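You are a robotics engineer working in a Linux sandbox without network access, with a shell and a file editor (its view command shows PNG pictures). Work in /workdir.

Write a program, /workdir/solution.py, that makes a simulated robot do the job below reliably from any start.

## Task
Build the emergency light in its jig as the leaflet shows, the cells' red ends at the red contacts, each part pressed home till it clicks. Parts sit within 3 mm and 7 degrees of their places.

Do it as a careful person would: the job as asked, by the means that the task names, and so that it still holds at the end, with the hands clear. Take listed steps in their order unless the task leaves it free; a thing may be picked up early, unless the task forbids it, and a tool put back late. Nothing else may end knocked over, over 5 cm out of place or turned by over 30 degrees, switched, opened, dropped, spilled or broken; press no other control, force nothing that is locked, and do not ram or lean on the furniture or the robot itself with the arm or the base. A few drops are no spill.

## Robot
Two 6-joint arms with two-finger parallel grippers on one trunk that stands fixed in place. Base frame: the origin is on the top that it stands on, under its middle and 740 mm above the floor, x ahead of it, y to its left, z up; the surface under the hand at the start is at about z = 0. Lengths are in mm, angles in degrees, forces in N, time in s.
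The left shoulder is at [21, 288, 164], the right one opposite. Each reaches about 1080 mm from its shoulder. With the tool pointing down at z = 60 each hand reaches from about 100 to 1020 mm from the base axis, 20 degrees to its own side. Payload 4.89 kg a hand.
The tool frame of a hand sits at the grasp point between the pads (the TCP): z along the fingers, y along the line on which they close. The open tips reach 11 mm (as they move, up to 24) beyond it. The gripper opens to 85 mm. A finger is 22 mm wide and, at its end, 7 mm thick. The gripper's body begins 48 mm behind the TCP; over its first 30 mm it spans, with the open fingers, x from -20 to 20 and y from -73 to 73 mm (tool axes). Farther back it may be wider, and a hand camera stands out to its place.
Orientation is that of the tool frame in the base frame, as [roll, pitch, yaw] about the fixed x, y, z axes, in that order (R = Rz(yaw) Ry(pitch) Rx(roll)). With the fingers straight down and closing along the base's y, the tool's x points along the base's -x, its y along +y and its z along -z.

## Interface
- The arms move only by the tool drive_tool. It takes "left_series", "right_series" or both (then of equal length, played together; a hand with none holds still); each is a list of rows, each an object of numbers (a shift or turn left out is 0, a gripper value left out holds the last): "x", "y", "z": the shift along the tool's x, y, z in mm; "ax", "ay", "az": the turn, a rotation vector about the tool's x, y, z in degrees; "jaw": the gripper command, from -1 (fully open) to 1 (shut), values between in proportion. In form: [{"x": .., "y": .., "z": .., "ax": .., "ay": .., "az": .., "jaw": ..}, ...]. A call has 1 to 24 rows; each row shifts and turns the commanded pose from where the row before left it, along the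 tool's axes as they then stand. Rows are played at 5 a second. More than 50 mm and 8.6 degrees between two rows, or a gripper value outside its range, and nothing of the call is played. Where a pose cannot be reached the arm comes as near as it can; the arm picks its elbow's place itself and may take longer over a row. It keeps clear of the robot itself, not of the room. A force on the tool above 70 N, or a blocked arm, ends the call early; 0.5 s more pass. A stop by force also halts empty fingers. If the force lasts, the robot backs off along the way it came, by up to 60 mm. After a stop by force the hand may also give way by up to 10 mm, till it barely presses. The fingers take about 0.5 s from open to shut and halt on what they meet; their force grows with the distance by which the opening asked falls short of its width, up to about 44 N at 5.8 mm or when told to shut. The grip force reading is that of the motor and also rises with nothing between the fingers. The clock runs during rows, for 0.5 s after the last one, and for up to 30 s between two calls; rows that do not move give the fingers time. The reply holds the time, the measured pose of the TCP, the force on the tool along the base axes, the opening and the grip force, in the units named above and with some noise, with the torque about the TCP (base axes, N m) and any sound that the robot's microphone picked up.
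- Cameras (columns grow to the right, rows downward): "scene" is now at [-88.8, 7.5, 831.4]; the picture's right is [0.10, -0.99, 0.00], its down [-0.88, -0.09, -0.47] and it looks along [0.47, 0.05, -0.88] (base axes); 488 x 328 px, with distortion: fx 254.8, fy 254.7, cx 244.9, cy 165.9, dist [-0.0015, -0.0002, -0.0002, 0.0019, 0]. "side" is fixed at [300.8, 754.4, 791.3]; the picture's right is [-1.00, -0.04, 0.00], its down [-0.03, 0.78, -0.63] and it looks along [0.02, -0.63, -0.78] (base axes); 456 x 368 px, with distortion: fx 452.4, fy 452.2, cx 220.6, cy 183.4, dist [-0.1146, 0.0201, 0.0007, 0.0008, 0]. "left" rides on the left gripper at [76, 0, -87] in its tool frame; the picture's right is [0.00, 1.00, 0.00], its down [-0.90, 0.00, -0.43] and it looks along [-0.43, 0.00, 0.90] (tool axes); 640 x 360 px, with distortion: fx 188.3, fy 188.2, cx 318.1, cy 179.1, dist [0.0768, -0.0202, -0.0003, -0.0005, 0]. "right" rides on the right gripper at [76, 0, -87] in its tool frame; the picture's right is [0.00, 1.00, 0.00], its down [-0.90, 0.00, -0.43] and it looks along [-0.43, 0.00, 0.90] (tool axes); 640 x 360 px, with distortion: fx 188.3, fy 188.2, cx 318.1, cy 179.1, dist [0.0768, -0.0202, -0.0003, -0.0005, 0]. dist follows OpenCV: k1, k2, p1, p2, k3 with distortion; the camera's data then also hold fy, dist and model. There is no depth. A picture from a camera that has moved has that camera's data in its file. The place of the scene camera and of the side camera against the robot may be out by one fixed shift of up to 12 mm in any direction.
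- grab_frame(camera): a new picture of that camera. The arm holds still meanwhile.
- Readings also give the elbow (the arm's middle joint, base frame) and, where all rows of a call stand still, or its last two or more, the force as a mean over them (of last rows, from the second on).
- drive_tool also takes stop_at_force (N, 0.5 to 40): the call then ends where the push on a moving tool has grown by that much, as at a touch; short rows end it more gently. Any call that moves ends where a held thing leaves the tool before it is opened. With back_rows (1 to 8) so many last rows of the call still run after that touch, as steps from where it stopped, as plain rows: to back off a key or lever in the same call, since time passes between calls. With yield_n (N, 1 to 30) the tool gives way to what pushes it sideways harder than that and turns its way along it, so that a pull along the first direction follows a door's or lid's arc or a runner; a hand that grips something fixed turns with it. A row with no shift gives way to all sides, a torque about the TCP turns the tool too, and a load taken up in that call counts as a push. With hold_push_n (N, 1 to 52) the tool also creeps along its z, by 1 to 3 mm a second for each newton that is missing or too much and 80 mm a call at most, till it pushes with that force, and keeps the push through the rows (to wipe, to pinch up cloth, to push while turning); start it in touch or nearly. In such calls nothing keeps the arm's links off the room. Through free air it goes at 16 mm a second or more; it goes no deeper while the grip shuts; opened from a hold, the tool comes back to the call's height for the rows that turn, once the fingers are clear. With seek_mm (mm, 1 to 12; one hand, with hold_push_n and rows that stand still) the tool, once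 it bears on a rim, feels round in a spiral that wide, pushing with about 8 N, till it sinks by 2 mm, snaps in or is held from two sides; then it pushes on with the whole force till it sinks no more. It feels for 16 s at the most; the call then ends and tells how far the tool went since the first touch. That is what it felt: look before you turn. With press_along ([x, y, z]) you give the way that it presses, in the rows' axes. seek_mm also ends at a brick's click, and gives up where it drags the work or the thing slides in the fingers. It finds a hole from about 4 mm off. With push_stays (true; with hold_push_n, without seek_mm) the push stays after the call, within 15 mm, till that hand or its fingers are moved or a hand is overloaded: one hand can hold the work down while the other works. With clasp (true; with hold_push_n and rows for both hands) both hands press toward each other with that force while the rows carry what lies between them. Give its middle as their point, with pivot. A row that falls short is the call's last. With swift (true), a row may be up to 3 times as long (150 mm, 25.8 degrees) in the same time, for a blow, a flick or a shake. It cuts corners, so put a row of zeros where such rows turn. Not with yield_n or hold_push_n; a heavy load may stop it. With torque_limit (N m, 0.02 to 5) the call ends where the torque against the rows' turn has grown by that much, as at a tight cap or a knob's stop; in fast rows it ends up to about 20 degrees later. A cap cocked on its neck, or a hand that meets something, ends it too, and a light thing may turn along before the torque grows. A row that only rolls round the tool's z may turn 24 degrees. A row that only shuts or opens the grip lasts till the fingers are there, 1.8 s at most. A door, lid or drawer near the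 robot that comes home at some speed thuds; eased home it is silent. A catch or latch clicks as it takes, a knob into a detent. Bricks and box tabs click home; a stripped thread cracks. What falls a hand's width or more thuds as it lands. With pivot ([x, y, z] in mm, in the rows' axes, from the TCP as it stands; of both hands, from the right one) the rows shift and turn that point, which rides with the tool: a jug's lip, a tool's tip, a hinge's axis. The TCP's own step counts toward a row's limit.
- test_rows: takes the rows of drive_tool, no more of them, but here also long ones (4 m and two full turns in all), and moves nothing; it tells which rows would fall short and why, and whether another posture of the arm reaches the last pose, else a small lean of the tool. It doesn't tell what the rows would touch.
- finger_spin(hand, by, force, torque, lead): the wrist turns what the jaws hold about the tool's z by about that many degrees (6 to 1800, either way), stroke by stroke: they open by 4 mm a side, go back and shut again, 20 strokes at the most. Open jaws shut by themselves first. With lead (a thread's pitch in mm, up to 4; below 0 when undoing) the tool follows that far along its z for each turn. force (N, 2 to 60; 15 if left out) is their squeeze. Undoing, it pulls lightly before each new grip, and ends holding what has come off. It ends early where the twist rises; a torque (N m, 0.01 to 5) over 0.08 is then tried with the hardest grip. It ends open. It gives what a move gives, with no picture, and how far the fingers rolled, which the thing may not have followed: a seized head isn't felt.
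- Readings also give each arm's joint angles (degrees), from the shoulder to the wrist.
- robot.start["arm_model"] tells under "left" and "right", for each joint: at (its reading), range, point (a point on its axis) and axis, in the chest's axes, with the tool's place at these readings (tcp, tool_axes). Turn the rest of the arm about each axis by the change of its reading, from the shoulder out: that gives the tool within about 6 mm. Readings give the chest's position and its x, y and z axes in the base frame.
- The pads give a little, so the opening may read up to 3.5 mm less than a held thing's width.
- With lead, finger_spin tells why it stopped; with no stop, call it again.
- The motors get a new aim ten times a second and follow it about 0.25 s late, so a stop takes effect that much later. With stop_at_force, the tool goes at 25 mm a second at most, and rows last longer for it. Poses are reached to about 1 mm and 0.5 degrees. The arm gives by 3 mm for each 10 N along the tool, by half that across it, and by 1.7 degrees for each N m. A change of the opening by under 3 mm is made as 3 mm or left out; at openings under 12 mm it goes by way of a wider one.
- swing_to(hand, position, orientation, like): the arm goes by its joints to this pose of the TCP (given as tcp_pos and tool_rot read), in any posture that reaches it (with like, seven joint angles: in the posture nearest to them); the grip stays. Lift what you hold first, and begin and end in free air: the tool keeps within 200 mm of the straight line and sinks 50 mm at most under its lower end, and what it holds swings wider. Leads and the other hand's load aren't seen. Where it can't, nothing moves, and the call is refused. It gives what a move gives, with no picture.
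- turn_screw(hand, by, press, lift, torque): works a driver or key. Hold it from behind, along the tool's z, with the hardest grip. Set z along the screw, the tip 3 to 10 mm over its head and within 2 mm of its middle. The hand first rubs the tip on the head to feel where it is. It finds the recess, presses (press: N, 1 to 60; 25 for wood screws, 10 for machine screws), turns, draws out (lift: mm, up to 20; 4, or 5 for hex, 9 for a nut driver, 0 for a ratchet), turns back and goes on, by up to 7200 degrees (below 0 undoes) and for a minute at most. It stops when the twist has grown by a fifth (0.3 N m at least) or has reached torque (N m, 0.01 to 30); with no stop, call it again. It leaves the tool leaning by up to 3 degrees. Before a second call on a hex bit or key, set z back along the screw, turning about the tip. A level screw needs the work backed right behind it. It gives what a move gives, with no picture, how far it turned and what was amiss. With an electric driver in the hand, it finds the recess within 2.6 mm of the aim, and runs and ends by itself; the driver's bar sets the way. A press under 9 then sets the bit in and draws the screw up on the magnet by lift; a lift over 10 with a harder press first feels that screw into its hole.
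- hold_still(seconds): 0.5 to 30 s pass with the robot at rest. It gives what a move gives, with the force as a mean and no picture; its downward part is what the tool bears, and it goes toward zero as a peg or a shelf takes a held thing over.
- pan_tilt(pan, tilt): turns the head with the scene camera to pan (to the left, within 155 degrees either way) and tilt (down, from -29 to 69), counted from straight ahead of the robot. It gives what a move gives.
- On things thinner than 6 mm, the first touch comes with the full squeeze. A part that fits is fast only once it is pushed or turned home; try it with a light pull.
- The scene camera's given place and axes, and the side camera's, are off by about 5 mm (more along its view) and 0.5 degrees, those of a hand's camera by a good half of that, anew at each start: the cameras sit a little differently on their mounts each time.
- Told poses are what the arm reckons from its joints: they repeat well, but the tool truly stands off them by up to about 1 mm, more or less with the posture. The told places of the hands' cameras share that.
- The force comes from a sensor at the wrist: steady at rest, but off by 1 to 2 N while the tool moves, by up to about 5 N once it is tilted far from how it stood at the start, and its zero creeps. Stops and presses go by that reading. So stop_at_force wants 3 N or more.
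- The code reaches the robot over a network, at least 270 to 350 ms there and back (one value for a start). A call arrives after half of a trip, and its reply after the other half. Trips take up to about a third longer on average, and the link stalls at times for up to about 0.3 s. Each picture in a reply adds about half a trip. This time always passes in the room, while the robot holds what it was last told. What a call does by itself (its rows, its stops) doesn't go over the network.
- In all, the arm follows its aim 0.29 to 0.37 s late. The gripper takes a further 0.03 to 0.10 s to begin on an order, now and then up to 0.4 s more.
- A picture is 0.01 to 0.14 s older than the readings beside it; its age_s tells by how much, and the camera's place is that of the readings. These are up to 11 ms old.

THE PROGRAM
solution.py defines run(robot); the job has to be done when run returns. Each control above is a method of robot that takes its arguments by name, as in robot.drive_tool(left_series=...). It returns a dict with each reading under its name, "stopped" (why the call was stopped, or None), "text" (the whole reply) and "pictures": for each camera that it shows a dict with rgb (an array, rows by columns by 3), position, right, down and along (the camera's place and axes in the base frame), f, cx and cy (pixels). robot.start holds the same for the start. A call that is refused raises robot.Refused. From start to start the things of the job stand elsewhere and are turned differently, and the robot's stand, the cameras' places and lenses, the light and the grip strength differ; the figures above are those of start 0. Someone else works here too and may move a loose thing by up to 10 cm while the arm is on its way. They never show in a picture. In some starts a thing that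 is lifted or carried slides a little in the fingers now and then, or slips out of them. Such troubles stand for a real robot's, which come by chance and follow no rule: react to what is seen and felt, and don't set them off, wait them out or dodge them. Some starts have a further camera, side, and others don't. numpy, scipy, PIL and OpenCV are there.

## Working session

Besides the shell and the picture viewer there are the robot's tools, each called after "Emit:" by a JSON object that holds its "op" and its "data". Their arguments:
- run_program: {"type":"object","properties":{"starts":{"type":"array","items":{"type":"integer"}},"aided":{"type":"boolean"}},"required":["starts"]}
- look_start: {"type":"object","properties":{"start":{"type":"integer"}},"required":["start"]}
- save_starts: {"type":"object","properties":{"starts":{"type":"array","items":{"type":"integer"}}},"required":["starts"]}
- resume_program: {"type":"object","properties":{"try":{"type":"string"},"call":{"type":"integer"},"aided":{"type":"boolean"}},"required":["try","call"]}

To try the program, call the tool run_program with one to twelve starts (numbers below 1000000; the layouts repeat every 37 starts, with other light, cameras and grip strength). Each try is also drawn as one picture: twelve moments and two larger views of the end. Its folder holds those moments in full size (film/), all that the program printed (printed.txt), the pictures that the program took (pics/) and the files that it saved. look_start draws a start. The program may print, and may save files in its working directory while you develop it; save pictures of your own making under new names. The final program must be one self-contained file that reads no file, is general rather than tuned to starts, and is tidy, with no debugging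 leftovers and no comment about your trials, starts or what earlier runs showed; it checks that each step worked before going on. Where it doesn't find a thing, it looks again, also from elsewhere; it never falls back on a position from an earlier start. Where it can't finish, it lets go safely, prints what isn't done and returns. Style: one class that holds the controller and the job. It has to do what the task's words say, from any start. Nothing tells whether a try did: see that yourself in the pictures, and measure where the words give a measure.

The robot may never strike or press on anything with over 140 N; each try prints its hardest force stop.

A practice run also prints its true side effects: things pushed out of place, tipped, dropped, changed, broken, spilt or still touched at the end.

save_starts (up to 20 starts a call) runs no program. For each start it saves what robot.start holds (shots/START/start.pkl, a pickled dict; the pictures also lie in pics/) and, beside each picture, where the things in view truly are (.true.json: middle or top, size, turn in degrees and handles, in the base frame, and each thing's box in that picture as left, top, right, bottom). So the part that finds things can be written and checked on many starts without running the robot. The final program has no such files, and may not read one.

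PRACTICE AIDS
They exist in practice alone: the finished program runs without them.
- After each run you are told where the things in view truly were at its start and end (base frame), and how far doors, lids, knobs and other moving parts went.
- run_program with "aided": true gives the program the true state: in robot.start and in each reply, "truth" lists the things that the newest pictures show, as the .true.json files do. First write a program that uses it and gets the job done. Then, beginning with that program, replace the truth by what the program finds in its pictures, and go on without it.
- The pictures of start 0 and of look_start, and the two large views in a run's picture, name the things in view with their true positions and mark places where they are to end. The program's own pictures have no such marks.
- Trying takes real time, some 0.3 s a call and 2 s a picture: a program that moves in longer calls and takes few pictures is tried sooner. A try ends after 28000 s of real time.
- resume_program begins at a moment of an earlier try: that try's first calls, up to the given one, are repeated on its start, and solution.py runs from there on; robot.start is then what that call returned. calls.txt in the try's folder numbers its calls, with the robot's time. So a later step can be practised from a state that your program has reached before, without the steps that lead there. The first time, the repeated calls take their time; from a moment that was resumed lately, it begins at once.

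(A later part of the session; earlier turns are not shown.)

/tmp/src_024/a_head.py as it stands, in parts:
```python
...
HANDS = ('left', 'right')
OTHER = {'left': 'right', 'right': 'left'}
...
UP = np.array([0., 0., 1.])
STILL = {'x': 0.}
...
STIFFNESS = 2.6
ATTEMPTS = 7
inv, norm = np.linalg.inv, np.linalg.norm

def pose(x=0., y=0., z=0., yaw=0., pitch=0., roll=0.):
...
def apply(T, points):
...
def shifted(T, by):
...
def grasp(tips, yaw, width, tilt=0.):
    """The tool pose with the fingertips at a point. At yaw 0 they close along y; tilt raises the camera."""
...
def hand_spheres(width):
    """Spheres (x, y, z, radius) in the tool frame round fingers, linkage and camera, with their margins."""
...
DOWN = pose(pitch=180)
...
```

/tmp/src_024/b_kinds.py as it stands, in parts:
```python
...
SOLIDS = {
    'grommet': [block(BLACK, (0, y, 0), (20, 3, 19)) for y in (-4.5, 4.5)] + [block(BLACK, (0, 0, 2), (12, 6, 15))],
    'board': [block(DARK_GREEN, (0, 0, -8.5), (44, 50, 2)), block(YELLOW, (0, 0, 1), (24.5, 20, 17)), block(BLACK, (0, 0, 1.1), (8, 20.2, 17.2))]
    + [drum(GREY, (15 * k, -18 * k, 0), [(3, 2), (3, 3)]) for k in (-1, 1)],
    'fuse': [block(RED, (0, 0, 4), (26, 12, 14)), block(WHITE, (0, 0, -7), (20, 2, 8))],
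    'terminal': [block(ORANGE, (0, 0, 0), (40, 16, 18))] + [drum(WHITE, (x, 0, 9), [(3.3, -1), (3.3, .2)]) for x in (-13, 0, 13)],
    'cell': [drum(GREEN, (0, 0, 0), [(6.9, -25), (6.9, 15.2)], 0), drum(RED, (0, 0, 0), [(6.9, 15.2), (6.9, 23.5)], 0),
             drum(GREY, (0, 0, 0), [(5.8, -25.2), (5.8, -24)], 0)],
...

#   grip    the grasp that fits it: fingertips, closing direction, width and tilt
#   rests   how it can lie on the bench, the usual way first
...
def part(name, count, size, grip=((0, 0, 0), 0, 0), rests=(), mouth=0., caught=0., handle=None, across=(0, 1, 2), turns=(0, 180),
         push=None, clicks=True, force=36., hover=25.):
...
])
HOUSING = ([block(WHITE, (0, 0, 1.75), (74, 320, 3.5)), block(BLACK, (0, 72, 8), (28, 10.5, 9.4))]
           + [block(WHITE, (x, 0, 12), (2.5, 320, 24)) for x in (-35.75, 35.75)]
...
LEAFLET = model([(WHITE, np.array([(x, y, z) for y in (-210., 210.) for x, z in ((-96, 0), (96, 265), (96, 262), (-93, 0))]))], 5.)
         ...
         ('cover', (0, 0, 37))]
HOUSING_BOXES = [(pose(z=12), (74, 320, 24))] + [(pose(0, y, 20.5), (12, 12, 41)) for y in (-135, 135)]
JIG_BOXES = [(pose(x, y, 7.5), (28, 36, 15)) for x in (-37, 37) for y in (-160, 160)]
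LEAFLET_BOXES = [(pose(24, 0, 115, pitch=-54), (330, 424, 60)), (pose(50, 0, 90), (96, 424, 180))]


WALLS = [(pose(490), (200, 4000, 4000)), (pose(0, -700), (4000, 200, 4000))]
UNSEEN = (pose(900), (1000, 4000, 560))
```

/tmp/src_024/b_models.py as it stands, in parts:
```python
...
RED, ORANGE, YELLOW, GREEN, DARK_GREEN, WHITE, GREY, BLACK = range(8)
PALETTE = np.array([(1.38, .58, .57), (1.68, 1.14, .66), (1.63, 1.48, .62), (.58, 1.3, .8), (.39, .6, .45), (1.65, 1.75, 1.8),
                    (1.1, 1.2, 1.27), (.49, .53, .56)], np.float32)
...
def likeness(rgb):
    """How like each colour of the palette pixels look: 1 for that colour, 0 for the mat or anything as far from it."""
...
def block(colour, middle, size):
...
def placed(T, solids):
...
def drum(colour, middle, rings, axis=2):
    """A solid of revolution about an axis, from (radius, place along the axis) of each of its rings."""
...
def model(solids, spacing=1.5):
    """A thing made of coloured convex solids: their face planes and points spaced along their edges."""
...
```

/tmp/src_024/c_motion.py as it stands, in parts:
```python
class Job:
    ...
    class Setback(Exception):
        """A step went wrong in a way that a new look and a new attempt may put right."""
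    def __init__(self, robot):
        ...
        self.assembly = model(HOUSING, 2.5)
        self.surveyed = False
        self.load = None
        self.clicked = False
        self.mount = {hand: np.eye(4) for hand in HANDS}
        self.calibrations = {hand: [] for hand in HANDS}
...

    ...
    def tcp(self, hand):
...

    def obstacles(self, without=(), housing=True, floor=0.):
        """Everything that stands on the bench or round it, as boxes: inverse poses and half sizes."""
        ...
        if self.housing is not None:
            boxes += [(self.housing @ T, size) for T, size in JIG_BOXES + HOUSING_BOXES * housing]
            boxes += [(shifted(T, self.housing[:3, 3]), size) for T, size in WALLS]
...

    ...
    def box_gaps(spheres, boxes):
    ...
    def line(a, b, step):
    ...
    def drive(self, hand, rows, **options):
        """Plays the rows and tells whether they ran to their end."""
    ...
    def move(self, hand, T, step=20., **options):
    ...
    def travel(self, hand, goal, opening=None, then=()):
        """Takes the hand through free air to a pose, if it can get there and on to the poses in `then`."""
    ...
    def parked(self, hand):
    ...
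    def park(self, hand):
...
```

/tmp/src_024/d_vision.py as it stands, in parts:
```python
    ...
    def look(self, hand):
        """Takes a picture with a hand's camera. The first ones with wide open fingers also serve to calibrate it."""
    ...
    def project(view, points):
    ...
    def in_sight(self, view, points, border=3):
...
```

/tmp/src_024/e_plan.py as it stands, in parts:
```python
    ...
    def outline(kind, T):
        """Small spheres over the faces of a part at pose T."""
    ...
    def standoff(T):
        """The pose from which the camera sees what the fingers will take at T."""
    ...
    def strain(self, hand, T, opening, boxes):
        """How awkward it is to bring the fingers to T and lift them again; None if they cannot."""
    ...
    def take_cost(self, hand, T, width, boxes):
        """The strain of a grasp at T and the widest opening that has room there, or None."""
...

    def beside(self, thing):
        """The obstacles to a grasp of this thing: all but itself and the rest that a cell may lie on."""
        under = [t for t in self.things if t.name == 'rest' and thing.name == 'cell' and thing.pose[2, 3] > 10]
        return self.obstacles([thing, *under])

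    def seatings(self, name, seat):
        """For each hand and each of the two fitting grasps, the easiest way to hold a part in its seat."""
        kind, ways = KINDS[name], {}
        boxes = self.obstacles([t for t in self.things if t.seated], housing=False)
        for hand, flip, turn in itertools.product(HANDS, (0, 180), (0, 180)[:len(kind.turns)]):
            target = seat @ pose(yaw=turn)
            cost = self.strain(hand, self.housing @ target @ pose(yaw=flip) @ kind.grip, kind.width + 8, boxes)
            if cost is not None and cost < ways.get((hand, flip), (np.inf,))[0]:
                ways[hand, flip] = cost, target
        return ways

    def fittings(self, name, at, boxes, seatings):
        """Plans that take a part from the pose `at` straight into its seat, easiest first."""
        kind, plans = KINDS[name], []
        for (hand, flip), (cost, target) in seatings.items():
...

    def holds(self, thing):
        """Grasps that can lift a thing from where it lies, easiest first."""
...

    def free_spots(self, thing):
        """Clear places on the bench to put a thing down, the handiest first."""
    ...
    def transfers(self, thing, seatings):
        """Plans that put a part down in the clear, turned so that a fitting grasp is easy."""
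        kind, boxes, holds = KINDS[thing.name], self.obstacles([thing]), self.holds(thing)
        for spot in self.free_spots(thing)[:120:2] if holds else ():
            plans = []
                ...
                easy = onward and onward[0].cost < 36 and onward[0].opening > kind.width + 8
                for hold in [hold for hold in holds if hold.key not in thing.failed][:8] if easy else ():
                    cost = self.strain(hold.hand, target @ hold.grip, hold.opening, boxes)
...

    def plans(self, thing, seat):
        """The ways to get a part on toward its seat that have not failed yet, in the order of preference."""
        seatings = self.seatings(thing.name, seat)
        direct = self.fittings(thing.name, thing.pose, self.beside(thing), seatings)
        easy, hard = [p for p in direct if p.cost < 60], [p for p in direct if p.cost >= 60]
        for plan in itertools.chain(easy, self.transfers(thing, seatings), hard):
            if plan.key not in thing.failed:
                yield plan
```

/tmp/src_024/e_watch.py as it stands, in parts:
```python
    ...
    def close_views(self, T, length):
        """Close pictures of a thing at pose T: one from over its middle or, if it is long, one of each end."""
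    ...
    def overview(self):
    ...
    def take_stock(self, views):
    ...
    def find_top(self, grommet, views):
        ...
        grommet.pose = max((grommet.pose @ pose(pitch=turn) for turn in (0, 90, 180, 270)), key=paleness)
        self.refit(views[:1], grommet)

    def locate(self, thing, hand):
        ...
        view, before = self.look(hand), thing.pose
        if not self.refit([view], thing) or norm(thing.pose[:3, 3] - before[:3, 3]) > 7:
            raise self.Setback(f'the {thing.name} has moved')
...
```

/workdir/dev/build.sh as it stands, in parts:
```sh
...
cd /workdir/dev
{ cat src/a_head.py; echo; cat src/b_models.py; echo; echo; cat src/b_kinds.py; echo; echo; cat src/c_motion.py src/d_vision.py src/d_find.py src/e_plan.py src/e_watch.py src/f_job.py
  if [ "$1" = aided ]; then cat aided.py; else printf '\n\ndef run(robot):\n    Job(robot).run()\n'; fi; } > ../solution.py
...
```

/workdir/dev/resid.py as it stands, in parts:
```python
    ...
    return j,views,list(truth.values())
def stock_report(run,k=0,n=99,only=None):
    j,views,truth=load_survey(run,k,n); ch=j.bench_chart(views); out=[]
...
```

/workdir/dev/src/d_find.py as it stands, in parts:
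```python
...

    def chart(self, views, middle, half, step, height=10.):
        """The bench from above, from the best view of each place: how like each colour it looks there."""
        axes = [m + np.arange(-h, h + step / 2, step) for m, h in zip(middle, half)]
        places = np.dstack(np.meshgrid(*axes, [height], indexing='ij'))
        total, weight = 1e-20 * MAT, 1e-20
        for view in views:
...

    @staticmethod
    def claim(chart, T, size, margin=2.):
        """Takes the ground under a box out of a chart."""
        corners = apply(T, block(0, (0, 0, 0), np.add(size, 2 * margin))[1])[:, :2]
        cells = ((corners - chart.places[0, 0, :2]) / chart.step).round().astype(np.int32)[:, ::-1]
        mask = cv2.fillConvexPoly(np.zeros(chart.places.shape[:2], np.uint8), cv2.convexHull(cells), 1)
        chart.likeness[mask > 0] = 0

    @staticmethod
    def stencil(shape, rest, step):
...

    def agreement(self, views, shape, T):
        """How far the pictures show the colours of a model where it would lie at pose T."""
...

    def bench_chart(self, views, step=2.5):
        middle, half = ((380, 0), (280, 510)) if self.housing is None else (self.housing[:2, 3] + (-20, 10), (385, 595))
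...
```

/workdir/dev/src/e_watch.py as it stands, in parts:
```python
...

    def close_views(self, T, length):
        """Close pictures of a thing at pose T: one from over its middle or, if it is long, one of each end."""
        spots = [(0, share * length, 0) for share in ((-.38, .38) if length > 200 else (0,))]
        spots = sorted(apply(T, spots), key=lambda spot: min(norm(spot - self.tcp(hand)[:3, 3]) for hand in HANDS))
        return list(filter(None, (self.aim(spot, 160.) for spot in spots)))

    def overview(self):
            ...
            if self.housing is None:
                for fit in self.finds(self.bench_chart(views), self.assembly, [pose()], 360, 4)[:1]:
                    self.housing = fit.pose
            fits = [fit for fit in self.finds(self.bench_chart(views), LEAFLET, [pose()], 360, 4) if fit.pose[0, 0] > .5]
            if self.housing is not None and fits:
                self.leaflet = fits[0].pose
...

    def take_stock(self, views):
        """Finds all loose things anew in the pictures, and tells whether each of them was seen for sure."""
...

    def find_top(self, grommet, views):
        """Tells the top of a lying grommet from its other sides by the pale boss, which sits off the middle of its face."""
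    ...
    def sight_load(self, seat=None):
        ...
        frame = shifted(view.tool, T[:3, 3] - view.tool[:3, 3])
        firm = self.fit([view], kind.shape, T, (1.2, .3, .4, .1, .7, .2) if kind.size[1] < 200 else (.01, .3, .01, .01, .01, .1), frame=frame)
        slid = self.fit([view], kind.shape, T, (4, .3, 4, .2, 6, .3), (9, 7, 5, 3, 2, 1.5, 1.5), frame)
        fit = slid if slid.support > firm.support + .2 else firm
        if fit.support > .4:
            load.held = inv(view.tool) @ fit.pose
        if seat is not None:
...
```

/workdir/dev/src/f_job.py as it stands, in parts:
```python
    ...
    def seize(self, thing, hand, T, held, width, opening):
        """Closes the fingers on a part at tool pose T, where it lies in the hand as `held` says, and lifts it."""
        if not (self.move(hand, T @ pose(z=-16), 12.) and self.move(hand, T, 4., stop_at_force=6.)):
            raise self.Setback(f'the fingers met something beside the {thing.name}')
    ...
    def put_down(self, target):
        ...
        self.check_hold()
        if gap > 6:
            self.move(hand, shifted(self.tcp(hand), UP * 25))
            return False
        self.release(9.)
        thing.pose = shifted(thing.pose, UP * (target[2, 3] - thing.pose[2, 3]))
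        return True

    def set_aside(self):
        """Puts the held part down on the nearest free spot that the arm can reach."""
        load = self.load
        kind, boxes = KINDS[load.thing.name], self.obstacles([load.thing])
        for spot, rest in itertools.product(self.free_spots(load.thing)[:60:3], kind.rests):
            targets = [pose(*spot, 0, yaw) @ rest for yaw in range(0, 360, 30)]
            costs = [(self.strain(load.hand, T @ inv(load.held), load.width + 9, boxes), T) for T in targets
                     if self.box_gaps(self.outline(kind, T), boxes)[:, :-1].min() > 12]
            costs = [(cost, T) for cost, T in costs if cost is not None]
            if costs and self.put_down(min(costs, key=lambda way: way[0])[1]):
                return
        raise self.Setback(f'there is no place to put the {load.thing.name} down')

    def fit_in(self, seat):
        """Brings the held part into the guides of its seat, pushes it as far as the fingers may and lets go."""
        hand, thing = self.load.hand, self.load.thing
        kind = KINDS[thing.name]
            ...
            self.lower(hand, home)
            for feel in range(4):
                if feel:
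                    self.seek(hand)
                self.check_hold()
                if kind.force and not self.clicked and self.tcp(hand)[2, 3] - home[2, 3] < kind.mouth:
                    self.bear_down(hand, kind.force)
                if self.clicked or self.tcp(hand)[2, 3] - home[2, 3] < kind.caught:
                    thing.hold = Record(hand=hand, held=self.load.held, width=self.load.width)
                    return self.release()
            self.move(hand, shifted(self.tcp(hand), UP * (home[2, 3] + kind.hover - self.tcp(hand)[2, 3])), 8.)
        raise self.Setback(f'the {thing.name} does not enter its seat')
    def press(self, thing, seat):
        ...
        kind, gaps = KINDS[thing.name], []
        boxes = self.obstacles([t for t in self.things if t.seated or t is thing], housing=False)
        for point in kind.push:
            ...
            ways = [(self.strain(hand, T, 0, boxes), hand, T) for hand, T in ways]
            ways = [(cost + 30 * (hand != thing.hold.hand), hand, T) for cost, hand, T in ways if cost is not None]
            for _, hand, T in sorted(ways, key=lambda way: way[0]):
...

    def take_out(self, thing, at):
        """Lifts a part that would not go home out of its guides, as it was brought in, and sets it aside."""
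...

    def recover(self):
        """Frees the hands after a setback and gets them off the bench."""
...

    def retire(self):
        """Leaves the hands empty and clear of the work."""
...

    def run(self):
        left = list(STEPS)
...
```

View /workdir/pics/a.png

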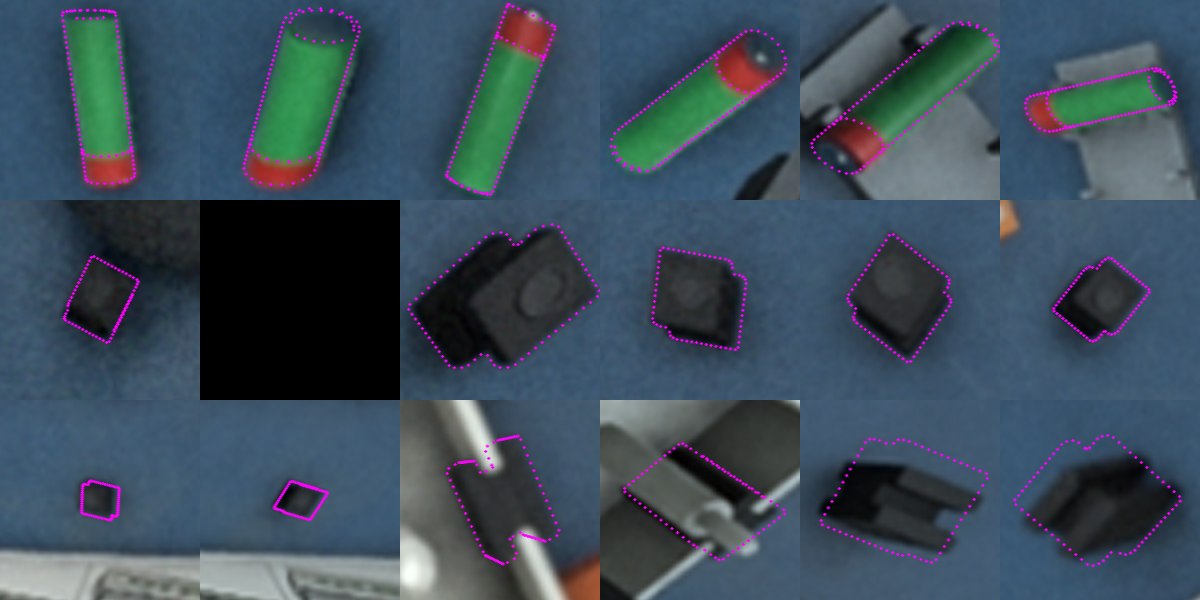

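```bash
cd /workdir/dev; python3 - <<'E'
def edit(p, *pairs):
    s=open('src/'+p).read()
    for a,b in pairs:
        assert s.count(a)==1,(p,a,s.count(a))
        s=s.replace(a,b)
    open('src/'+p,'w').write(s)
def cut(p,a,b,new):
    s=open('src/'+p).read(); i=s.index(a); k=s.index(b,i+1) if b else len(s)
    open('src/'+p,'w').write(s[:i]+new+s[k:])

edit('b_kinds.py',
 ("+ [drum(WHITE, (x, 0, 9), [(3.3, -1), (3.3, .2)]) for x in (-13, 0, 13)],",
  "+ [drum(WHITE, (x, 0, 9), [(3.3, -1), (3.3, .2)]) for x in (-13, 0, 13)]\n    + [block(BLACK, (x, 0, -1.3), (6, 16.3, 6)) for x in (-13, 0, 13)],"))
cut('b_kinds.py','#   grip    the grasp','HOUSING = (','''def part(name, count, size, grip=((0, 0, 0), 0, 0), rests=(), tumbles=(), span=180, turns=(0, 180), handle=None, across=(0, 1, 2),
         hover=25., mouth=0., caught=0., push=None, force=36., clicks=True):
    """What there is to know about one kind of thing.

    grip     the grasp that fits it: fingertips, closing direction, width and tilt
    rests    the poses in which it lies ready to be taken
    tumbles  pitch and roll of the other ways in which it can land after a fall
    span     the turn on the bench after which it looks the same again from above
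    turns    the turns about its own z that leave it the same
    handle   middle and size of the block that the fingers may take, along the axes in `across`
    hover    the height over its seat to which it is carried
    mouth    the height over its seat under which it has entered its guides
    caught   the height under which the guides hold it without the fingers
    push     where the shut fingertips press it
    force    how hard it may be pushed while it is still held
    """
    size, tumbles = np.array(size, float), [pose(pitch=pitch, roll=roll) for pitch, roll in tumbles]
    return name, Record(shape=model(SOLIDS[name], max(1.5, size.max() / 80)), count=count, size=size, long=size[1] > 200,
                        grip=grasp(*grip), width=grip[2], rests=rests or [pose(z=size[2] / 2)], span=span, turns=turns,
                        tumbles=[shifted(T, UP * (abs(T[2, :3]) @ size) / 2) for T in tumbles],
                        handle=np.array(handle or ((0, 0, 0), size), float), across=across, hover=hover, mouth=mouth,
                        caught=caught, push=push or [(0, 0, size[2] / 2)], force=force, clicks=clicks)


ROUND = tuple(range(0, 360, 30))
KINDS = dict([
    part('strip', 1, (46, 290, 9), ((0, 0, -3), 90, 46), mouth=5, caught=1.5, push=[(0, 110, -2.5), (0, -110, -2.5)], force=12., clicks=False),
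    part('cover', 1, (74, 320, 34), ((0, 0, -4.5), 90, 56), handle=((0, 0, 5.5), (56, 300, 23)), hover=38., mouth=3, caught=2.2),
    part('board', 1, (44, 50, 19), ((0, 0, -2.5), 90, 24.5), tumbles=[(0, 180), (0, 131), (120, 0)],
         handle=((0, 0, 2.75), (24.5, 20, 13.5)), across=(0,), mouth=3, caught=2.5),
    part('cell', 3, (50, 14, 14), ((0, 0, -5), 0, 14), [pose(z=7), pose(z=13)], span=360, turns=(0,), across=(1,), mouth=8.5, caught=7),
    part('terminal', 1, (40, 16, 18), ((0, 0, -1), 0, 16), tumbles=[(0, 90), (0, 180), (90, 0)], mouth=3, caught=2.5),
    part('fuse', 1, (26, 12, 22), ((0, 4.2, 2), -90, 26, -33), [pose(z=6, roll=90)], [(0, 0), (0, 180), (90, 0)], span=360,
         mouth=9.5, caught=6.5, force=26.),
    part('dome', 2, (30, 30, 14), ((0, 0, -5.5), 0, 30), tumbles=[(90, 0), (0, 180)], span=0, turns=ROUND, mouth=3.2, caught=2.5),
    part('rest', 1, (40, 124, 12)),
    part('stand', 1, (44, 36, 12)),
    part('grommet', 2, (20, 12, 19), ((0, 4.2, 1.5), -90, 20, -33), [pose(z=6, roll=90)], [(0, 0), (0, 180)], span=90,
         hover=28., mouth=12, caught=12, force=0),
    part('cap', 1, (13, 13, 13), ((0, 0, -2.5), 0, 13), tumbles=[(90, 0), (0, 180)], span=0, turns=ROUND, mouth=3.5, caught=2.5),
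])
''')
edit('b_kinds.py',
 ("HOUSING_BOXES = [(pose(z=12), (74, 320, 24))] + [(pose(0, y, 20.5), (12, 12, 41)) for y in (-135, 135)]",
  "POST_BOXES = [(pose(0, y, 20.5), (12, 12, 41)) for y in (-135, 135)]\nHOUSING_BOXES = [(pose(z=12), (74, 320, 24))] + POST_BOXES"),
 ("(96, 424, 180))]\n\n\n","(96, 424, 180))]\n"))

edit('c_motion.py',
 ("        self.surveyed = False\n","        self.surveyed = False\n        self.disturbed = set()\n        self.mirages = []\n"),
 ("def obstacles(self, without=(), housing=True, floor=0.):","def obstacles(self, without=(), housing=HOUSING_BOXES, floor=0.):"),
 ("JIG_BOXES + HOUSING_BOXES * housing]","JIG_BOXES + housing]"))

cut('d_find.py','    def agreement(','    def bench_chart(','''    def finds(self, chart, shape, rests, count):
        """Fits of a model to the pictures of a chart, begun at its best matches there; the most convincing first."""
        fits = []
        for rest, span in rests:
            for score, T, step in self.matches(chart, shape, rest, span, count):
                probes = apply(T, shape.points[::len(shape.points) // 12]) * (1, 1, 0) + UP * 26
                worth = [np.median(self.sharpness(view, probes)) for view in chart.views]
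                views = [chart.views[i] for i in np.argsort(worth)[-3:] if worth[i] > .65 * max(worth)]
                reach = np.geomspace(max(4., (1.2 * step + 6) * max(worth)), 1.5, 6)
                fit = self.fit(views, shape, T, (6, 6, .01, .01, .01, 10 if span else .01), reach)
                fit.merit = score + fit.support * (fit.support > .35)
                fits.append(fit)
        return sorted(fits, key=lambda fit: -fit.merit)

    def pick_out(self, chart, name, count, more=()):
        """Picks up to so many loose things of a kind from a chart and further fits, and takes them out of the chart."""
        kind, found, disturbed = KINDS[name], [], name in self.disturbed
        rests = [(T, kind.span) for T in kind.rests] + [(T, 360) for T in kind.tumbles if disturbed]
        fits = [*self.finds(chart, kind.shape, rests, 3 * count + 2), *more]
        for fit in fits:
            fit.merit /= 1 + sum(other == name and norm(place - fit.pose[:2, 3]) < 15 for other, place in self.mirages)
        for fit in sorted(fits, key=lambda fit: -fit.merit):
            spots = self.outline(kind, fit.pose)
            if (len(found) < count and fit.merit > (.25 if disturbed else .7)
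                    and all(self.box_gaps(spots, (inv([other.pose]), kind.size / 2)).min() > -3 for other in found)):
                found.append(fit)
                if fit.merit > .7:
                    self.claim(chart, fit.pose, kind.size)
        return found

    def strange(self, view, others):
        """How like each colour the pixels look, except where the jig, the work or other things account for that colour."""
        solids = placed(self.housing, self.assembly.solids + [block(RED, T[:3, 3], size) for T, size in JIG_BOXES])
        solids += [solid for thing in others for solid in placed(thing.pose, KINDS[thing.name].shape.solids)]
        known, shades = np.full(view.depth.shape, len(PALETTE), np.uint8), likeness(view.rgb)
        for colour, corners in sorted(solids, key=lambda solid: solid[1][:, 2].mean()):
            pixels, depth = self.project(view, corners)
            if depth.min() > 10:
                cv2.fillConvexPoly(known, cv2.convexHull(pixels.round().astype(np.int32)), colour)
        for colour in range(len(PALETTE)):
            shades[cv2.dilate(np.uint8(known == colour), np.ones((5, 5))) > 0, colour] = 0
        return shades

    def search(self, name, views, middle, half, guesses, others=()):
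        """Fits of a part that may lie at any height and slant in a region, the most convincing first."""
        kind, starts = KINDS[name], []
        step, shades = max(1.5, kind.size.max() / 100), [self.strange(view, others) for view in views]
        for height in range(8, 56, 9):
            places = self.grid(middle, half, step, height)
            total, count = np.zeros((*places.shape[:2], len(PALETTE))), np.zeros((*places.shape[:2], 1))
            for view, shade in zip(views, shades):
                shown = self.in_sight(view, places)
                columns, rows = self.project(view, places[shown])[0].round().astype(int).T
                total[shown] += shade[rows, columns]
                count[shown] += 1
            chart = Record(places=places, step=step, likeness=total / np.maximum(count, 1))
            for rest in kind.rests[:1] + kind.tumbles:
                starts += [(score, shifted(T, UP * max(0., height - T[2, 3]))) for score, T, _ in self.matches(chart, kind.shape, rest, 360, 3)]
        fits = []
        for score, T in sorted(starts, key=lambda start: -start[0])[:36] + [(.3, T) for T in guesses]:
            slant = 3 if kind.long else 12
            fit = self.fit(views, kind.shape, T, (4, 4, 4, slant, slant, slant), (8, 6, 5, 4, 3, 2, 1.5, 1.5))
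            fit.merit = score + fit.support * (fit.support > .35)
            fits.append(fit)
        return sorted(fits, key=lambda fit: -fit.merit)

''')
edit('d_find.py',
 ("""    def chart(self, views, middle, half, step, height=10.):
        \"\"\"The bench from above, from the best view of each place: how like each colour it looks there.\"\"\"
        axes = [m + np.arange(-h, h + step / 2, step) for m, h in zip(middle, half)]
        places = np.dstack(np.meshgrid(*axes, [height], indexing='ij'))
""","""    @staticmethod
    def grid(middle, half, step, height):
        axes = [m + np.arange(-h, h + step / 2, step) for m, h in zip(middle, half)]
        return np.dstack(np.meshgrid(*axes, [height], indexing='ij'))

    def chart(self, views, middle, half, step, height=10.):
        \"\"\"The bench from above, from the best view of each place: how like each colour it looks there.\"\"\"
        places = self.grid(middle, half, step, height)
"""))

cut('e_plan.py','    def beside(','    def fittings(','''    def beside(self, thing):
        """The obstacles to a grasp of this thing; for one that has fallen, the work is taken piece by piece."""
        if thing.flat:
            return self.obstacles([thing] + [t for t in self.things if t.name == 'rest' and thing.name == 'cell' and thing.pose[2, 3] > 10])
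        pieces = [(pose(*(corners.min(0) + corners.max(0)) / 2), np.ptp(corners, axis=0)) for _, corners in self.assembly.solids]
        return self.obstacles([thing] + [t for t in self.things if t.seated], pieces + POST_BOXES)

    def seatings(self, thing, seat):
        """For each hand and each of the two fitting grasps, the easiest way to hold a part in its seat."""
        kind, ways = KINDS[thing.name], {}
        boxes = self.obstacles([t for t in self.things if t.seated or t is thing], [])
        for hand, flip, turn in itertools.product(HANDS, (0, 180), (0, 180)[:len(kind.turns)]):
            target = seat @ pose(yaw=turn)
            cost = self.strain(hand, self.housing @ target @ pose(yaw=flip) @ kind.grip, kind.width + 8, boxes)
            if cost is not None and cost < ways.get((hand, flip), (np.inf,))[0]:
                ways[hand, flip] = cost, target
        return ways

''')
cut('e_plan.py','    def holds(','    def free_spots(','''    def pinches(self, thing, cramped):
        """Where the fingers can take a thing: fingertips, closing direction, width and a penalty. Cramped places call for more ways."""
        kind = KINDS[thing.name]
        (middle, size), across = kind.handle, kind.across
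        if self.lean(kind, thing.pose) > 45:
            middle, size, across = np.zeros(3), kind.size, range(3)
        for turn, i in itertools.product([t for t in kind.turns if t < 180], range(3) if cramped else across):
            axes = (thing.pose @ pose(yaw=turn))[:3, :3].T
            if size[i] > 60 or abs(axes[i, 2]) > (.55 if cramped else .3) or (kind.turns == ROUND and i != 0 and (i, turn) != (2, 0)):
                continue
            j, k = sorted({0, 1, 2} - {i}, key=lambda axis: abs(axes[axis, 2]))
            depth = min(size[j] / max(abs(axes[j, 2]), .01), size[k] / abs(axes[k, 2]))
            slides = [0, 40, -40, 80, -80, 115, -115] * bool(kind.long) or [0, 7, -7, 15, -15][:5 if cramped else 1]
            for slide, rise in itertools.product(slides, (1.8, 5, 9, 13) if cramped else (1.8,)):
                if abs(slide) < size[j] / 2 + 1 and rise < depth - 4:
                    tips = apply(thing.pose, middle) + axes[j] * slide + UP * (rise - depth / 2)
                    penalty = abs(slide) / (4 if kind.long else 1) + rise + 40 * abs(axes[i, 2])
                    yield tips, np.degrees(np.arctan2(axes[i, 1], axes[i, 0])) - 90, size[i], penalty

    def holds(self, thing):
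        """Grasps not tried yet that can lift a thing from where it lies, easiest first."""
        boxes, holds = self.beside(thing), []
        for cramped in (False, True):
            for (tips, yaw, width, penalty), hand, spin, tilt in itertools.product(self.pinches(thing, cramped), HANDS, (0, 180), TILTS):
                lean, key = 11 * np.sin(np.radians(tilt)), (hand, round((yaw + spin) % 360 / 20), tilt, round(penalty / 5))
                T = grasp(tips + UP * abs(lean) - pose(yaw=yaw + spin)[:3, 0] * lean, yaw + spin, width, tilt)
                take = key not in thing.failed and self.take_cost(hand, T, width, boxes)
                if take:
                    holds.append(Record(hand=hand, turn=0, grip=inv(thing.pose) @ T, width=width, opening=take[1], target=None,
                                        final=False, cost=take[0] + abs(tilt) / 3 + penalty, key=key))
            if holds:
                break
        return sorted(holds, key=lambda hold: hold.cost)

    @staticmethod
    def lean(kind, T):
        """By how many degrees a part at pose T is tipped out of the way in which it should lie."""
        return np.degrees(np.arccos(np.clip(max(T[2, :3] @ (kind.rests[0] @ pose(yaw=turn))[2, :3] for turn in kind.turns[::len(kind.turns) // 2 or 1]), -1, 1)))

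    def laid(self, kind, held, opening):
        """How to set down a part that lies in the hand as `held` says: how badly it will then lie, and its pose over the spot."""
        ways, spheres = [], hand_spheres(opening)
        for tilt in range(-50, 62, 3):
            tool = pose(pitch=tilt) @ DOWN
            T = tool @ held
            bottom, fingers = T[2, 3] - abs(T[2, :3]) @ kind.size / 2, (apply(tool, spheres[:, :3])[:, 2] - spheres[:, 3]).min() - .5
            ways.append((self.lean(kind, T) + 4 * max(0., bottom - fingers) + abs(tilt) / 10, shifted(T, -np.r_[T[:2, 3], min(bottom, fingers)])))
        return min(ways, key=lambda way: way[0])

''')
edit('e_plan.py',
 ("        kind, boxes, holds = KINDS[thing.name], self.obstacles([thing]), self.holds(thing)\n","        kind, boxes, holds = KINDS[thing.name], self.obstacles([thing]), self.holds(thing)[:8]\n"),
 ("for hold in [hold for hold in holds if hold.key not in thing.failed][:8] if easy else ():","for hold in holds if easy else ():"))
cut('e_plan.py','    def plans(',None,'''    def plans(self, thing, seat):
        """The ways to get a part on toward its seat, in the order of preference. Those without a target just set it aside."""
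        kind = KINDS[thing.name]
        if thing.flat:
            seatings = self.seatings(thing, seat)
            direct = self.fittings(thing.name, thing.pose, self.beside(thing), seatings)
            yield from (plan for plan in direct if plan.cost < 60)
            yield from itertools.islice(self.transfers(thing, seatings), 12)
            yield from (plan for plan in direct if plan.cost >= 60)
        yield from sorted(self.holds(thing), key=lambda hold: hold.cost / 2 + self.laid(kind, inv(hold.grip), hold.width + 9)[0])
''')
edit('a_head.py',("ATTEMPTS = 7\n","ATTEMPTS = 9\nTILTS = (0, 20, -20, 38, -38, 55, -50)\n"))

edit('e_watch.py',
 ("""    def close_views(self, T, length):
        \"\"\"Close pictures of a thing at pose T: one from over its middle or, if it is long, one of each end.\"\"\"
        spots = [(0, share * length, 0) for share in ((-.38, .38) if length > 200 else (0,))]
        spots = sorted(apply(T, spots), key=lambda spot: min(norm(spot - self.tcp(hand)[:3, 3]) for hand in HANDS))
""","""    def close_views(self, spots):
        \"\"\"Close pictures from over some spots.\"\"\"
        spots = sorted(spots, key=lambda spot: min(norm(spot - self.tcp(hand)[:3, 3]) for hand in HANDS))
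"""),
 ("""                for fit in self.finds(self.bench_chart(views), self.assembly, [pose()], 360, 4)[:1]:
                    self.housing = fit.pose
            fits = [fit for fit in self.finds(self.bench_chart(views), LEAFLET, [pose()], 360, 4) if fit.pose[0, 0] > .5]
""","""                fits = self.finds(self.bench_chart(views), self.assembly, [(pose(), 360)], 4)
                self.housing = fits[0].pose if fits and fits[0].support > .35 and fits[0].merit > .7 else None
            fits = self.finds(self.bench_chart(views), LEAFLET, [(pose(), 360)], 4)
            fits = [fit for fit in fits if fit.pose[0, 0] > .5 and fit.support > .35 and fit.merit > .7]
"""))
cut('e_watch.py','    def take_stock(','    def find_top(','''    def take_stock(self, views, in_housing):
        """Finds all loose things anew in the pictures, and tells whether each of them was seen for sure."""
        chart, before, sure = self.bench_chart(views), self.things, True
        self.things = [thing for thing in before if thing.seated]
        for name, kind in KINDS.items():
            wanted = kind.count - sum(thing.name == name for thing in self.things)
            fits = self.pick_out(chart, name, wanted, in_housing.get(name, ())) if wanted else []
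            sure &= sum(fit.merit > .9 for fit in fits) == wanted
            for fit in fits:
                same = [old for old in before if old.name == name and not old.seated and norm(old.pose[:2, 3] - fit.pose[:2, 3]) < 6]
                self.things.append(same[0] if same else Record(name=name, pose=fit.pose, flat=True, seated=False, failed=set(), attempts=0))
        return sure

    def survey(self, closely):
        """Looks over the bench, more closely each time, till all that lies on it or has fallen into the housing has been found."""
        views, in_housing = self.overview(), {}
        close = self.close_views(apply(self.housing, [(0, y, 24) for y in ((-122, -40, 40, 122) if self.disturbed else (-122, 122))]))
        self.sight_housing(close, pose(z=12), (3, 3, 1, .2, .2, 1))
        for name in self.disturbed:
            guesses = [t.pose for t in self.things if t.name == name and not t.seated and self.over_housing(t.pose)]
            in_housing[name] = self.search(name, close, self.housing[:2, 3], (75, 195), guesses)[:1]
        views += close
        for need, distance in ((.25, 300), (.45, 220)):
            self.look_round(views, need, distance)
            if self.take_stock(views, in_housing) and not closely:
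                break
        self.surveyed = True

    def over_housing(self, T):
        return bool((abs(apply(inv(self.housing), T[:3, 3])[:2]) < (45, 170)).all())

    @staticmethod
    def settle(thing, T):
        """Notes where a thing was seen, turned as nearly as it was known before."""
        turned = [T @ pose(yaw=turn) for turn in KINDS[thing.name].turns]
        thing.pose = max(turned, key=lambda P: np.trace(P[:3, :3].T @ thing.pose[:3, :3]))

    def choose(self, name, place):
        """The loose part of a kind to try next; one that has fallen into the housing comes first."""
        things = [thing for thing in self.things if thing.name == name and not thing.seated]
        if not things:
            raise self.Setback(f'no {name} is to be seen')
        return min(things, key=lambda thing: (not self.over_housing(thing.pose), thing.attempts, norm(thing.pose[:3, 3] - place)))

    def refit(self, views, thing):
        """Fits a loose thing to pictures; False if it is not where it was."""
        kind = KINDS[thing.name]
        if thing.flat:
            starts = [shifted(thing.pose, UP * (rest[2, 3] - thing.pose[2, 3])) for rest in kind.rests]
            fits = [self.fit(views, kind.shape, T, (3, 3, .01, .01, .01, 4 if kind.span else .01)) for T in starts]
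        else:
            fits = [self.fit(views, kind.shape, thing.pose, (2, 2, 1, 2, 2, 2))]
        fit = max(fits, key=lambda fit: fit.support)
        if fit.support < (.42 if thing.flat else .25) or fit.expected < 20:
            return False
        self.settle(thing, fit.pose)
        return True

    def inspect(self, thing):
        """Looks closely at a part, to see just how it and its neighbours lie."""
        kind, disturbed = KINDS[thing.name], thing.name in self.disturbed
        spots = apply(thing.pose, [(0, -120, 0), (0, 120, 0)] if kind.long else [(0, 0, 0)])
        round_it = [thing.pose[:3, 3] + 55 * pose(yaw=yaw)[:3, 0] for yaw in (0, 120, 240)]
        views = thing.views = self.close_views(spots) + self.close_views(round_it * disturbed)
        others = [t for t in self.things if t is not thing and not t.seated]
        for other in others:
            probes = self.outline(KINDS[other.name], other.pose)[:, :3] + UP * 12
            self.refit([view for view in views if self.sharpness(view, probes).min() > .7], other)
        if views and not (self.find_fallen if disturbed else self.find_lying)(thing, views, others):
            self.mirages.append((thing.name, thing.pose[:2, 3]))
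            raise self.Setback(f'the {thing.name} is not where it was')
        if views and thing.name == 'grommet' and thing.flat:
            self.find_top(thing, [views[0], self.look(views[0].hand) if not disturbed else views[0]])

    def find_lying(self, thing, views, others):
        """Finds a part that lies as it should near where it was."""
        kind = KINDS[thing.name]
        chart = self.cleared(self.chart(views, thing.pose[:2, 3], [norm(kind.size) / 2 + 25] * 2, max(1., kind.size.max() / 100)))
        for other in others:
            if other.name == thing.name:
                self.claim(chart, other.pose, kind.size, -2.)
        for fit in self.pick_out(chart, thing.name, 1):
            self.settle(thing, fit.pose)
            return self.refit(views, thing)
        return False

    def find_fallen(self, thing, views, others):
        """Finds a part near where it was, however it has come to lie."""
        kind = KINDS[thing.name]
        fits = self.search(thing.name, views, thing.pose[:2, 3], [norm(kind.size) / 2 + 25] * 2, [thing.pose], others)
        best = max(fits, key=lambda fit: fit.support)
        if best.support < .35:
            return False
        thing.pose, thing.flat = best.pose, False
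        for fit, rest in itertools.product(fits, kind.rests):
            if self.lean(kind, fit.pose) < 15 and abs(fit.pose[2, 3] - rest[2, 3]) < 3 and not self.over_housing(fit.pose):
                T = pose(*fit.pose[:2, 3], 0, np.degrees(np.arctan2(fit.pose[1, 0], fit.pose[0, 0]))) @ rest
                flat = self.fit(views, kind.shape, T, (3, 3, .01, .01, .01, 4))
                if flat.support > best.support - .1:
                    thing.pose, thing.flat = flat.pose, True
                    break
        return True

''')
cut('e_watch.py',"        firm = self.fit(","        if fit.support > .4:\n            load.held",
"        fit = self.fit([view], kind.shape, T, (.01, .3, .01, .01, .01, .1) if kind.long else (1.2, .3, .4, .1, .7, .2), frame=frame)\n")

edit('f_job.py',
 ("        if not (self.move(hand, T @ pose(z=-16), 12.) and self.move(hand, T, 4., stop_at_force=6.)):",
  "        if not self.drive(hand, self.rows(self.line(self.tcp(hand), T @ pose(z=-16), 5.) + self.line(T @ pose(z=-16), T, 4.)[1:]) + [STILL],\n                          stop_at_force=6.):"),
 ("""        if gap > 6:
            self.move(hand, shifted(self.tcp(hand), UP * 25))
            return False
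        self.release(9.)
        thing.pose = shifted(thing.pose, UP * (target[2, 3] - thing.pose[2, 3]))
""","""        if gap > 9:
            self.move(hand, shifted(self.tcp(hand), UP * 25))
            return False
        self.release(9.)
        thing.pose = shifted(thing.pose, UP * (target[2, 3] - thing.pose[2, 3]))
"""),
 ("""            for feel in range(4):
                if feel:
                    self.seek(hand)
                self.check_hold()
                if kind.force and not self.clicked and self.tcp(hand)[2, 3] - home[2, 3] < kind.mouth:
                    self.bear_down(hand, kind.force)
                if self.clicked or self.tcp(hand)[2, 3] - home[2, 3] < kind.caught:
                    thing.hold = Record(hand=hand, held=self.load.held, width=self.load.width)
                    return self.release()
""","""            for feel in range(2 if kind.long else 4):
                if feel:
                    self.seek(hand)
                self.check_hold()
                if kind.force and not self.clicked and self.tcp(hand)[2, 3] - home[2, 3] < kind.mouth + 5 * (feel > 0 or kind.long):
                    self.bear_down(hand, kind.force)
                if self.clicked or self.tcp(hand)[2, 3] - home[2, 3] < kind.caught:
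                    return self.release()
"""),
 ("boxes = self.obstacles([t for t in self.things if t.seated or t is thing], housing=False)","boxes = self.obstacles([t for t in self.things if t.seated or t is thing], [])"),
 ("cost + 30 * (hand != thing.hold.hand)","cost + 30 * self.parked(hand)"),
 ("                self.surveyed = False\n","                self.surveyed = False\n                self.disturbed.add(name)\n"))
cut('f_job.py','    def set_aside(','    def fit_in(','''    def set_aside(self):
        """Puts the held part down on the nearest free spot that the arm can reach, turned toward how it should lie."""
        load = self.load
        kind, boxes = KINDS[load.thing.name], self.obstacles([load.thing])
        laid = self.laid(kind, load.held, load.width + 9)[1]
        self.disturbed.add(load.thing.name)
        for limit, spot in itertools.product((40, np.inf), self.free_spots(load.thing)):
            targets = [pose(*spot, 0, yaw) @ laid for yaw in range(0, 360, 30)]
            costs = [(self.strain(load.hand, T @ inv(load.held), load.width + 9, boxes), T) for T in targets
                     if self.box_gaps(self.outline(kind, T), boxes)[:, :-1].min() > 12]
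            costs = [(cost, T) for cost, T in costs if cost is not None and cost < limit]
            if costs and self.put_down(min(costs, key=lambda way: way[0])[1]):
                return
        raise self.Setback(f'there is no place to put the {load.thing.name} down')

''')
cut('f_job.py','    def take_out(','    def recover(','''    def take_out(self, thing, seat, gap):
        """Lifts a part that would not go home out of its guides and sets it aside."""
        kind = KINDS[thing.name]
        for (hand, flip), (_, target) in sorted(self.seatings(thing, seat).items(), key=lambda way: way[1][0]):
            grip = pose(yaw=flip) @ kind.grip
            T = shifted(self.housing @ target, UP * gap) @ grip
            self.park(OTHER[hand])
            if self.travel(hand, self.standoff(T), kind.width + 7, [T]):
                self.seize(thing, hand, T, inv(grip), kind.width, kind.width + 7)
                return self.set_aside()

    # ---- The job ----

    def lodged(self, thing, seat):
        """Whether a part has come to stand in the guides of its seat."""
        kind = KINDS[thing.name]
        offsets = [inv(self.housing @ seat) @ thing.pose @ pose(yaw=turn) for turn in kind.turns]
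        corners = block(0, (0, 0, 0), kind.size)[1]
        return any((abs(apply(T, corners) - corners) < (5, 5, kind.caught + 3)).all() and norm(T[:2, 3]) < 2.5 for T in offsets)

    def bring(self, thing, seat):
        """Gets a part into the guides of its seat, by way of free spots where need be."""
        for _ in range(6):
            self.inspect(thing)
            if self.lodged(thing, seat) and 'press' not in thing.failed:
                return thing.failed.add('press')
            for plan in itertools.islice((plan for plan in self.plans(thing, seat) if plan.key not in thing.failed), 30):
                thing.failed.add(plan.key)
                if self.take(thing, plan):
                    break
            else:
                thing.failed.clear()
                raise self.Setback(f'no hand can take the {thing.name}')
            if plan.final:
                return self.fit_in(plan.target)
            if plan.target is None or not self.put_down(plan.target):
                self.set_aside()
        raise self.Setback(f'the {thing.name} does not come to lie as needed')

    def install(self, thing, seat):
        """Fits one part and makes sure that it is home."""
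        kind, self.clicked = KINDS[thing.name], False
        self.bring(thing, seat)
        if not self.clicked:
            hand, gap = self.press(thing, seat)
            if not (self.clicked or abs(gap) < (.8 if kind.clicks else 2.) and self.confirm(thing, seat, hand)):
                if -2 < gap < kind.mouth:
                    self.take_out(thing, seat, gap)
                raise self.Setback(f'the {thing.name} is not home')
        thing.pose, thing.seated = self.housing @ seat, True
        self.assembly = model(self.assembly.solids + placed(seat, kind.shape.solids), 2.5)
        if all(t.seated for t in self.things if t.name == thing.name):
            self.disturbed.discard(thing.name)

''')
cut('f_job.py','    def retire(','    def run(','''    def let_go(self):
        """Lowers a part that is still held onto whatever is under it, and opens the fingers."""
        if self.load:
            T = self.tcp(self.load.hand)
            self.lower(self.load.hand, shifted(T, -UP * T[2, 3]))
            self.release()

    def retire(self):
        """Leaves the hands empty and clear of the work."""
        for action in (self.recover, self.let_go, *(lambda hand=hand: self.park(hand) for hand in HANDS)):
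            try:
                action()
            except (self.Setback, self.robot.Refused) as trouble:
                print(f'While clearing the hands: {trouble}.')

''')
E
./build.sh; grep -n "agreement\|\.score\|size\[1\] <" src/*
```

```text
1416 ../solution.py
```

```bash
cd /workdir/dev; cat > ed.py <<'E'
def edit(p, *pairs):
    s=open('/workdir/dev/src/'+p).read()
    for a,b in pairs:
        assert s.count(a)==1,(p,a,s.count(a))
        s=s.replace(a,b)
    open('/workdir/dev/src/'+p,'w').write(s)
def cut(p,a,b,new):
    s=open('/workdir/dev/src/'+p).read(); i=s.index(a); k=s.index(b,i+1) if b else len(s)
    open('/workdir/dev/src/'+p,'w').write(s[:i]+new+s[k:])
E
python3 - <<'E'
exec(open('ed.py').read())
edit('e_watch.py',
 ("self.find_top(thing, [views[0], self.look(views[0].hand) if not disturbed else views[0]])","self.find_top(thing, [*views, self.look(views[-1].hand)])"),
 ("        self.refit(views[:1], grommet)","        self.refit(views[:-1], grommet)"),
 ("norm(thing.pose[:3, 3] - before[:3, 3]) > 7","norm(thing.pose[:2, 3] - before[:2, 3]) > 7"))
s=open('resid.py').read()
i=s.index('def stock_report')
s=s[:i]+'''def stock_report(run,k=0,n=99,only=None,disturbed=()):
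    j,views,truth=load_survey(run,k,n); ch=j.bench_chart(views); out=[]; j.disturbed=set(disturbed)
    for name,k in KINDS.items():
        want=k.count-sum(t.name==name for t in j.things)
        if not want: continue
        old=j.finds; got=[]
        j.finds=lambda *a:(got.extend(old(*a)),list(got))[1]
        fits=j.pick_out(ch,name,want); j.finds=old
        c=[P for n,P in truth if n==name]
        dist=lambda f:min([norm(P[:2,3]-f.pose[:2,3]) for P in c]+[999])
        false=sorted([f for f in got if dist(f)>25 and c],key=lambda f:-f.merit)
        t=lambda f:'%d/%d'%(f.merit*100,f.support*100)
        bad=len(fits)<want or any(dist(f)>8 and c or f.merit<.95 for f in fits) or false and false[0].merit>min([f.merit for f in fits]+[9])-.15
        if bad or not only: out.append(name[:5]+' '+','.join(t(f)+('!%d@%d,%d'%(dist(f),*f.pose[:2,3]) if dist(f)>6 and c else '') for f in fits)+(' MISSING' if len(fits)<want else '')+(f' (x{t(false[0])})' if false else ''))
    print(run,len(views),' '.join(out)); return j,ch
'''
open('resid.py','w').write(s)
E
cat > /tmp/x.py <<'E'
exec(open('resid.py').read())
import sys,os
for r in os.environ['RUNS'].split():
    for k in range(min(2,len(surveys(r)))):
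        stock_report(r,k,only=1,disturbed=('grommet','board') if k else ()); sys.stdout.flush()
E
export OMP_NUM_THREADS=1
(RUNS="019_start0 019_start1 024_start1 024_start2 024_start3 024_start4" python3 - < /tmp/x.py > /tmp/o1.txt 2>&1 &
RUNS="019_start2 019_start3 024_start5 024_start6 024_start7 024_start8" python3 - < /tmp/x.py > /tmp/o2.txt 2>&1; wait); cat /tmp/o1.txt /tmp/o2.txt
```

```text
019_start0 12 
019_start0 6 
019_start1 6 
019_start1 6 
024_start1 15 
024_start1 8 
024_start2 15 
024_start2 15 
024_start3 8 
024_start3 15 gromm 45/25!318@555,-215 (x45/25)
024_start4 15 
019_start2 6 
019_start2 13 board 25/17!246@303,324 (x25/17)
019_start3 14 
019_start3 6 
024_start5 8 
024_start5 8 
024_start6 13 rest 100/41!25@286,-307 (x100/41) gromm 124/81,88/59 (x71/46)
024_start6 14 rest 97/38!27@287,-305 (x97/38) gromm 86/58 (x47/0)
024_start7 15 
024_start7 15 
024_start8 8 
024_start8 8 
```

```bash
cd /workdir/dev; cat > /tmp/x.py <<'E'
exec(open('resid.py').read())
j,ch=stock_report('024_start3',1,only=1)
L=ch.likeness
im=np.clip(np.dstack([L[...,BLACK],L[...,GREY],L[...,WHITE]])*300,0,255).astype(np.uint8)[::-1,::-1]
print(ch.places[0,0],ch.places[-1,-1])
cam.save('/workdir/pics/a.png',cv2.resize(im,None,fx=2.5,fy=2.5,interpolation=cv2.INTER_NEAREST))
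k=KINDS['grommet']
for rest,span in [(k.rests[0],90)]+[(T,360) for T in k.tumbles]:
    print([(round(s,2),euler(T)[[0,1,3]].round().tolist()) for s,T,_ in j.matches(ch,k.shape,rest,span,8)])
E
export OMP_NUM_THREADS=1; python3 - < /tmp/x.py
```

```text
024_start3 15 gromm  MISSING (x35/23)
[ -54.04 -614.61   10.  ] [715.96 575.39  10.  ]
[(0.35, [558.0, -222.0, 0.0]), (0.32, [286.0, -42.0, 15.0]), (0.31, [548.0, -222.0, 0.0]), (0.28, [568.0, -222.0, 15.0]), (0.24, [293.0, 183.0, 15.0]), (0.22, [356.0, 138.0, 45.0]), (0.2, [578.0, -225.0, 30.0]), (0.2, [303.0, 178.0, 0.0])]
[(0.46, [558.0, -220.0, 0.0]), (0.44, [558.0, -220.0, -162.0]), (0.4, [558.0, -220.0, 126.0]), (0.4, [558.0, -220.0, -54.0]), (0.4, [556.0, -220.0, 54.0]), (0.37, [548.0, -220.0, 0.0]), (0.37, [553.0, -220.0, -108.0]), (0.35, [568.0, -220.0, 0.0])]
[(0.46, [558.0, -220.0, 0.0]), (0.44, [558.0, -220.0, -162.0]), (0.4, [558.0, -220.0, 126.0]), (0.4, [558.0, -220.0, -54.0]), (0.4, [556.0, -220.0, 54.0]), (0.37, [548.0, -220.0, 0.0]), (0.37, [553.0, -220.0, -108.0]), (0.35, [568.0, -220.0, 0.0])]
```

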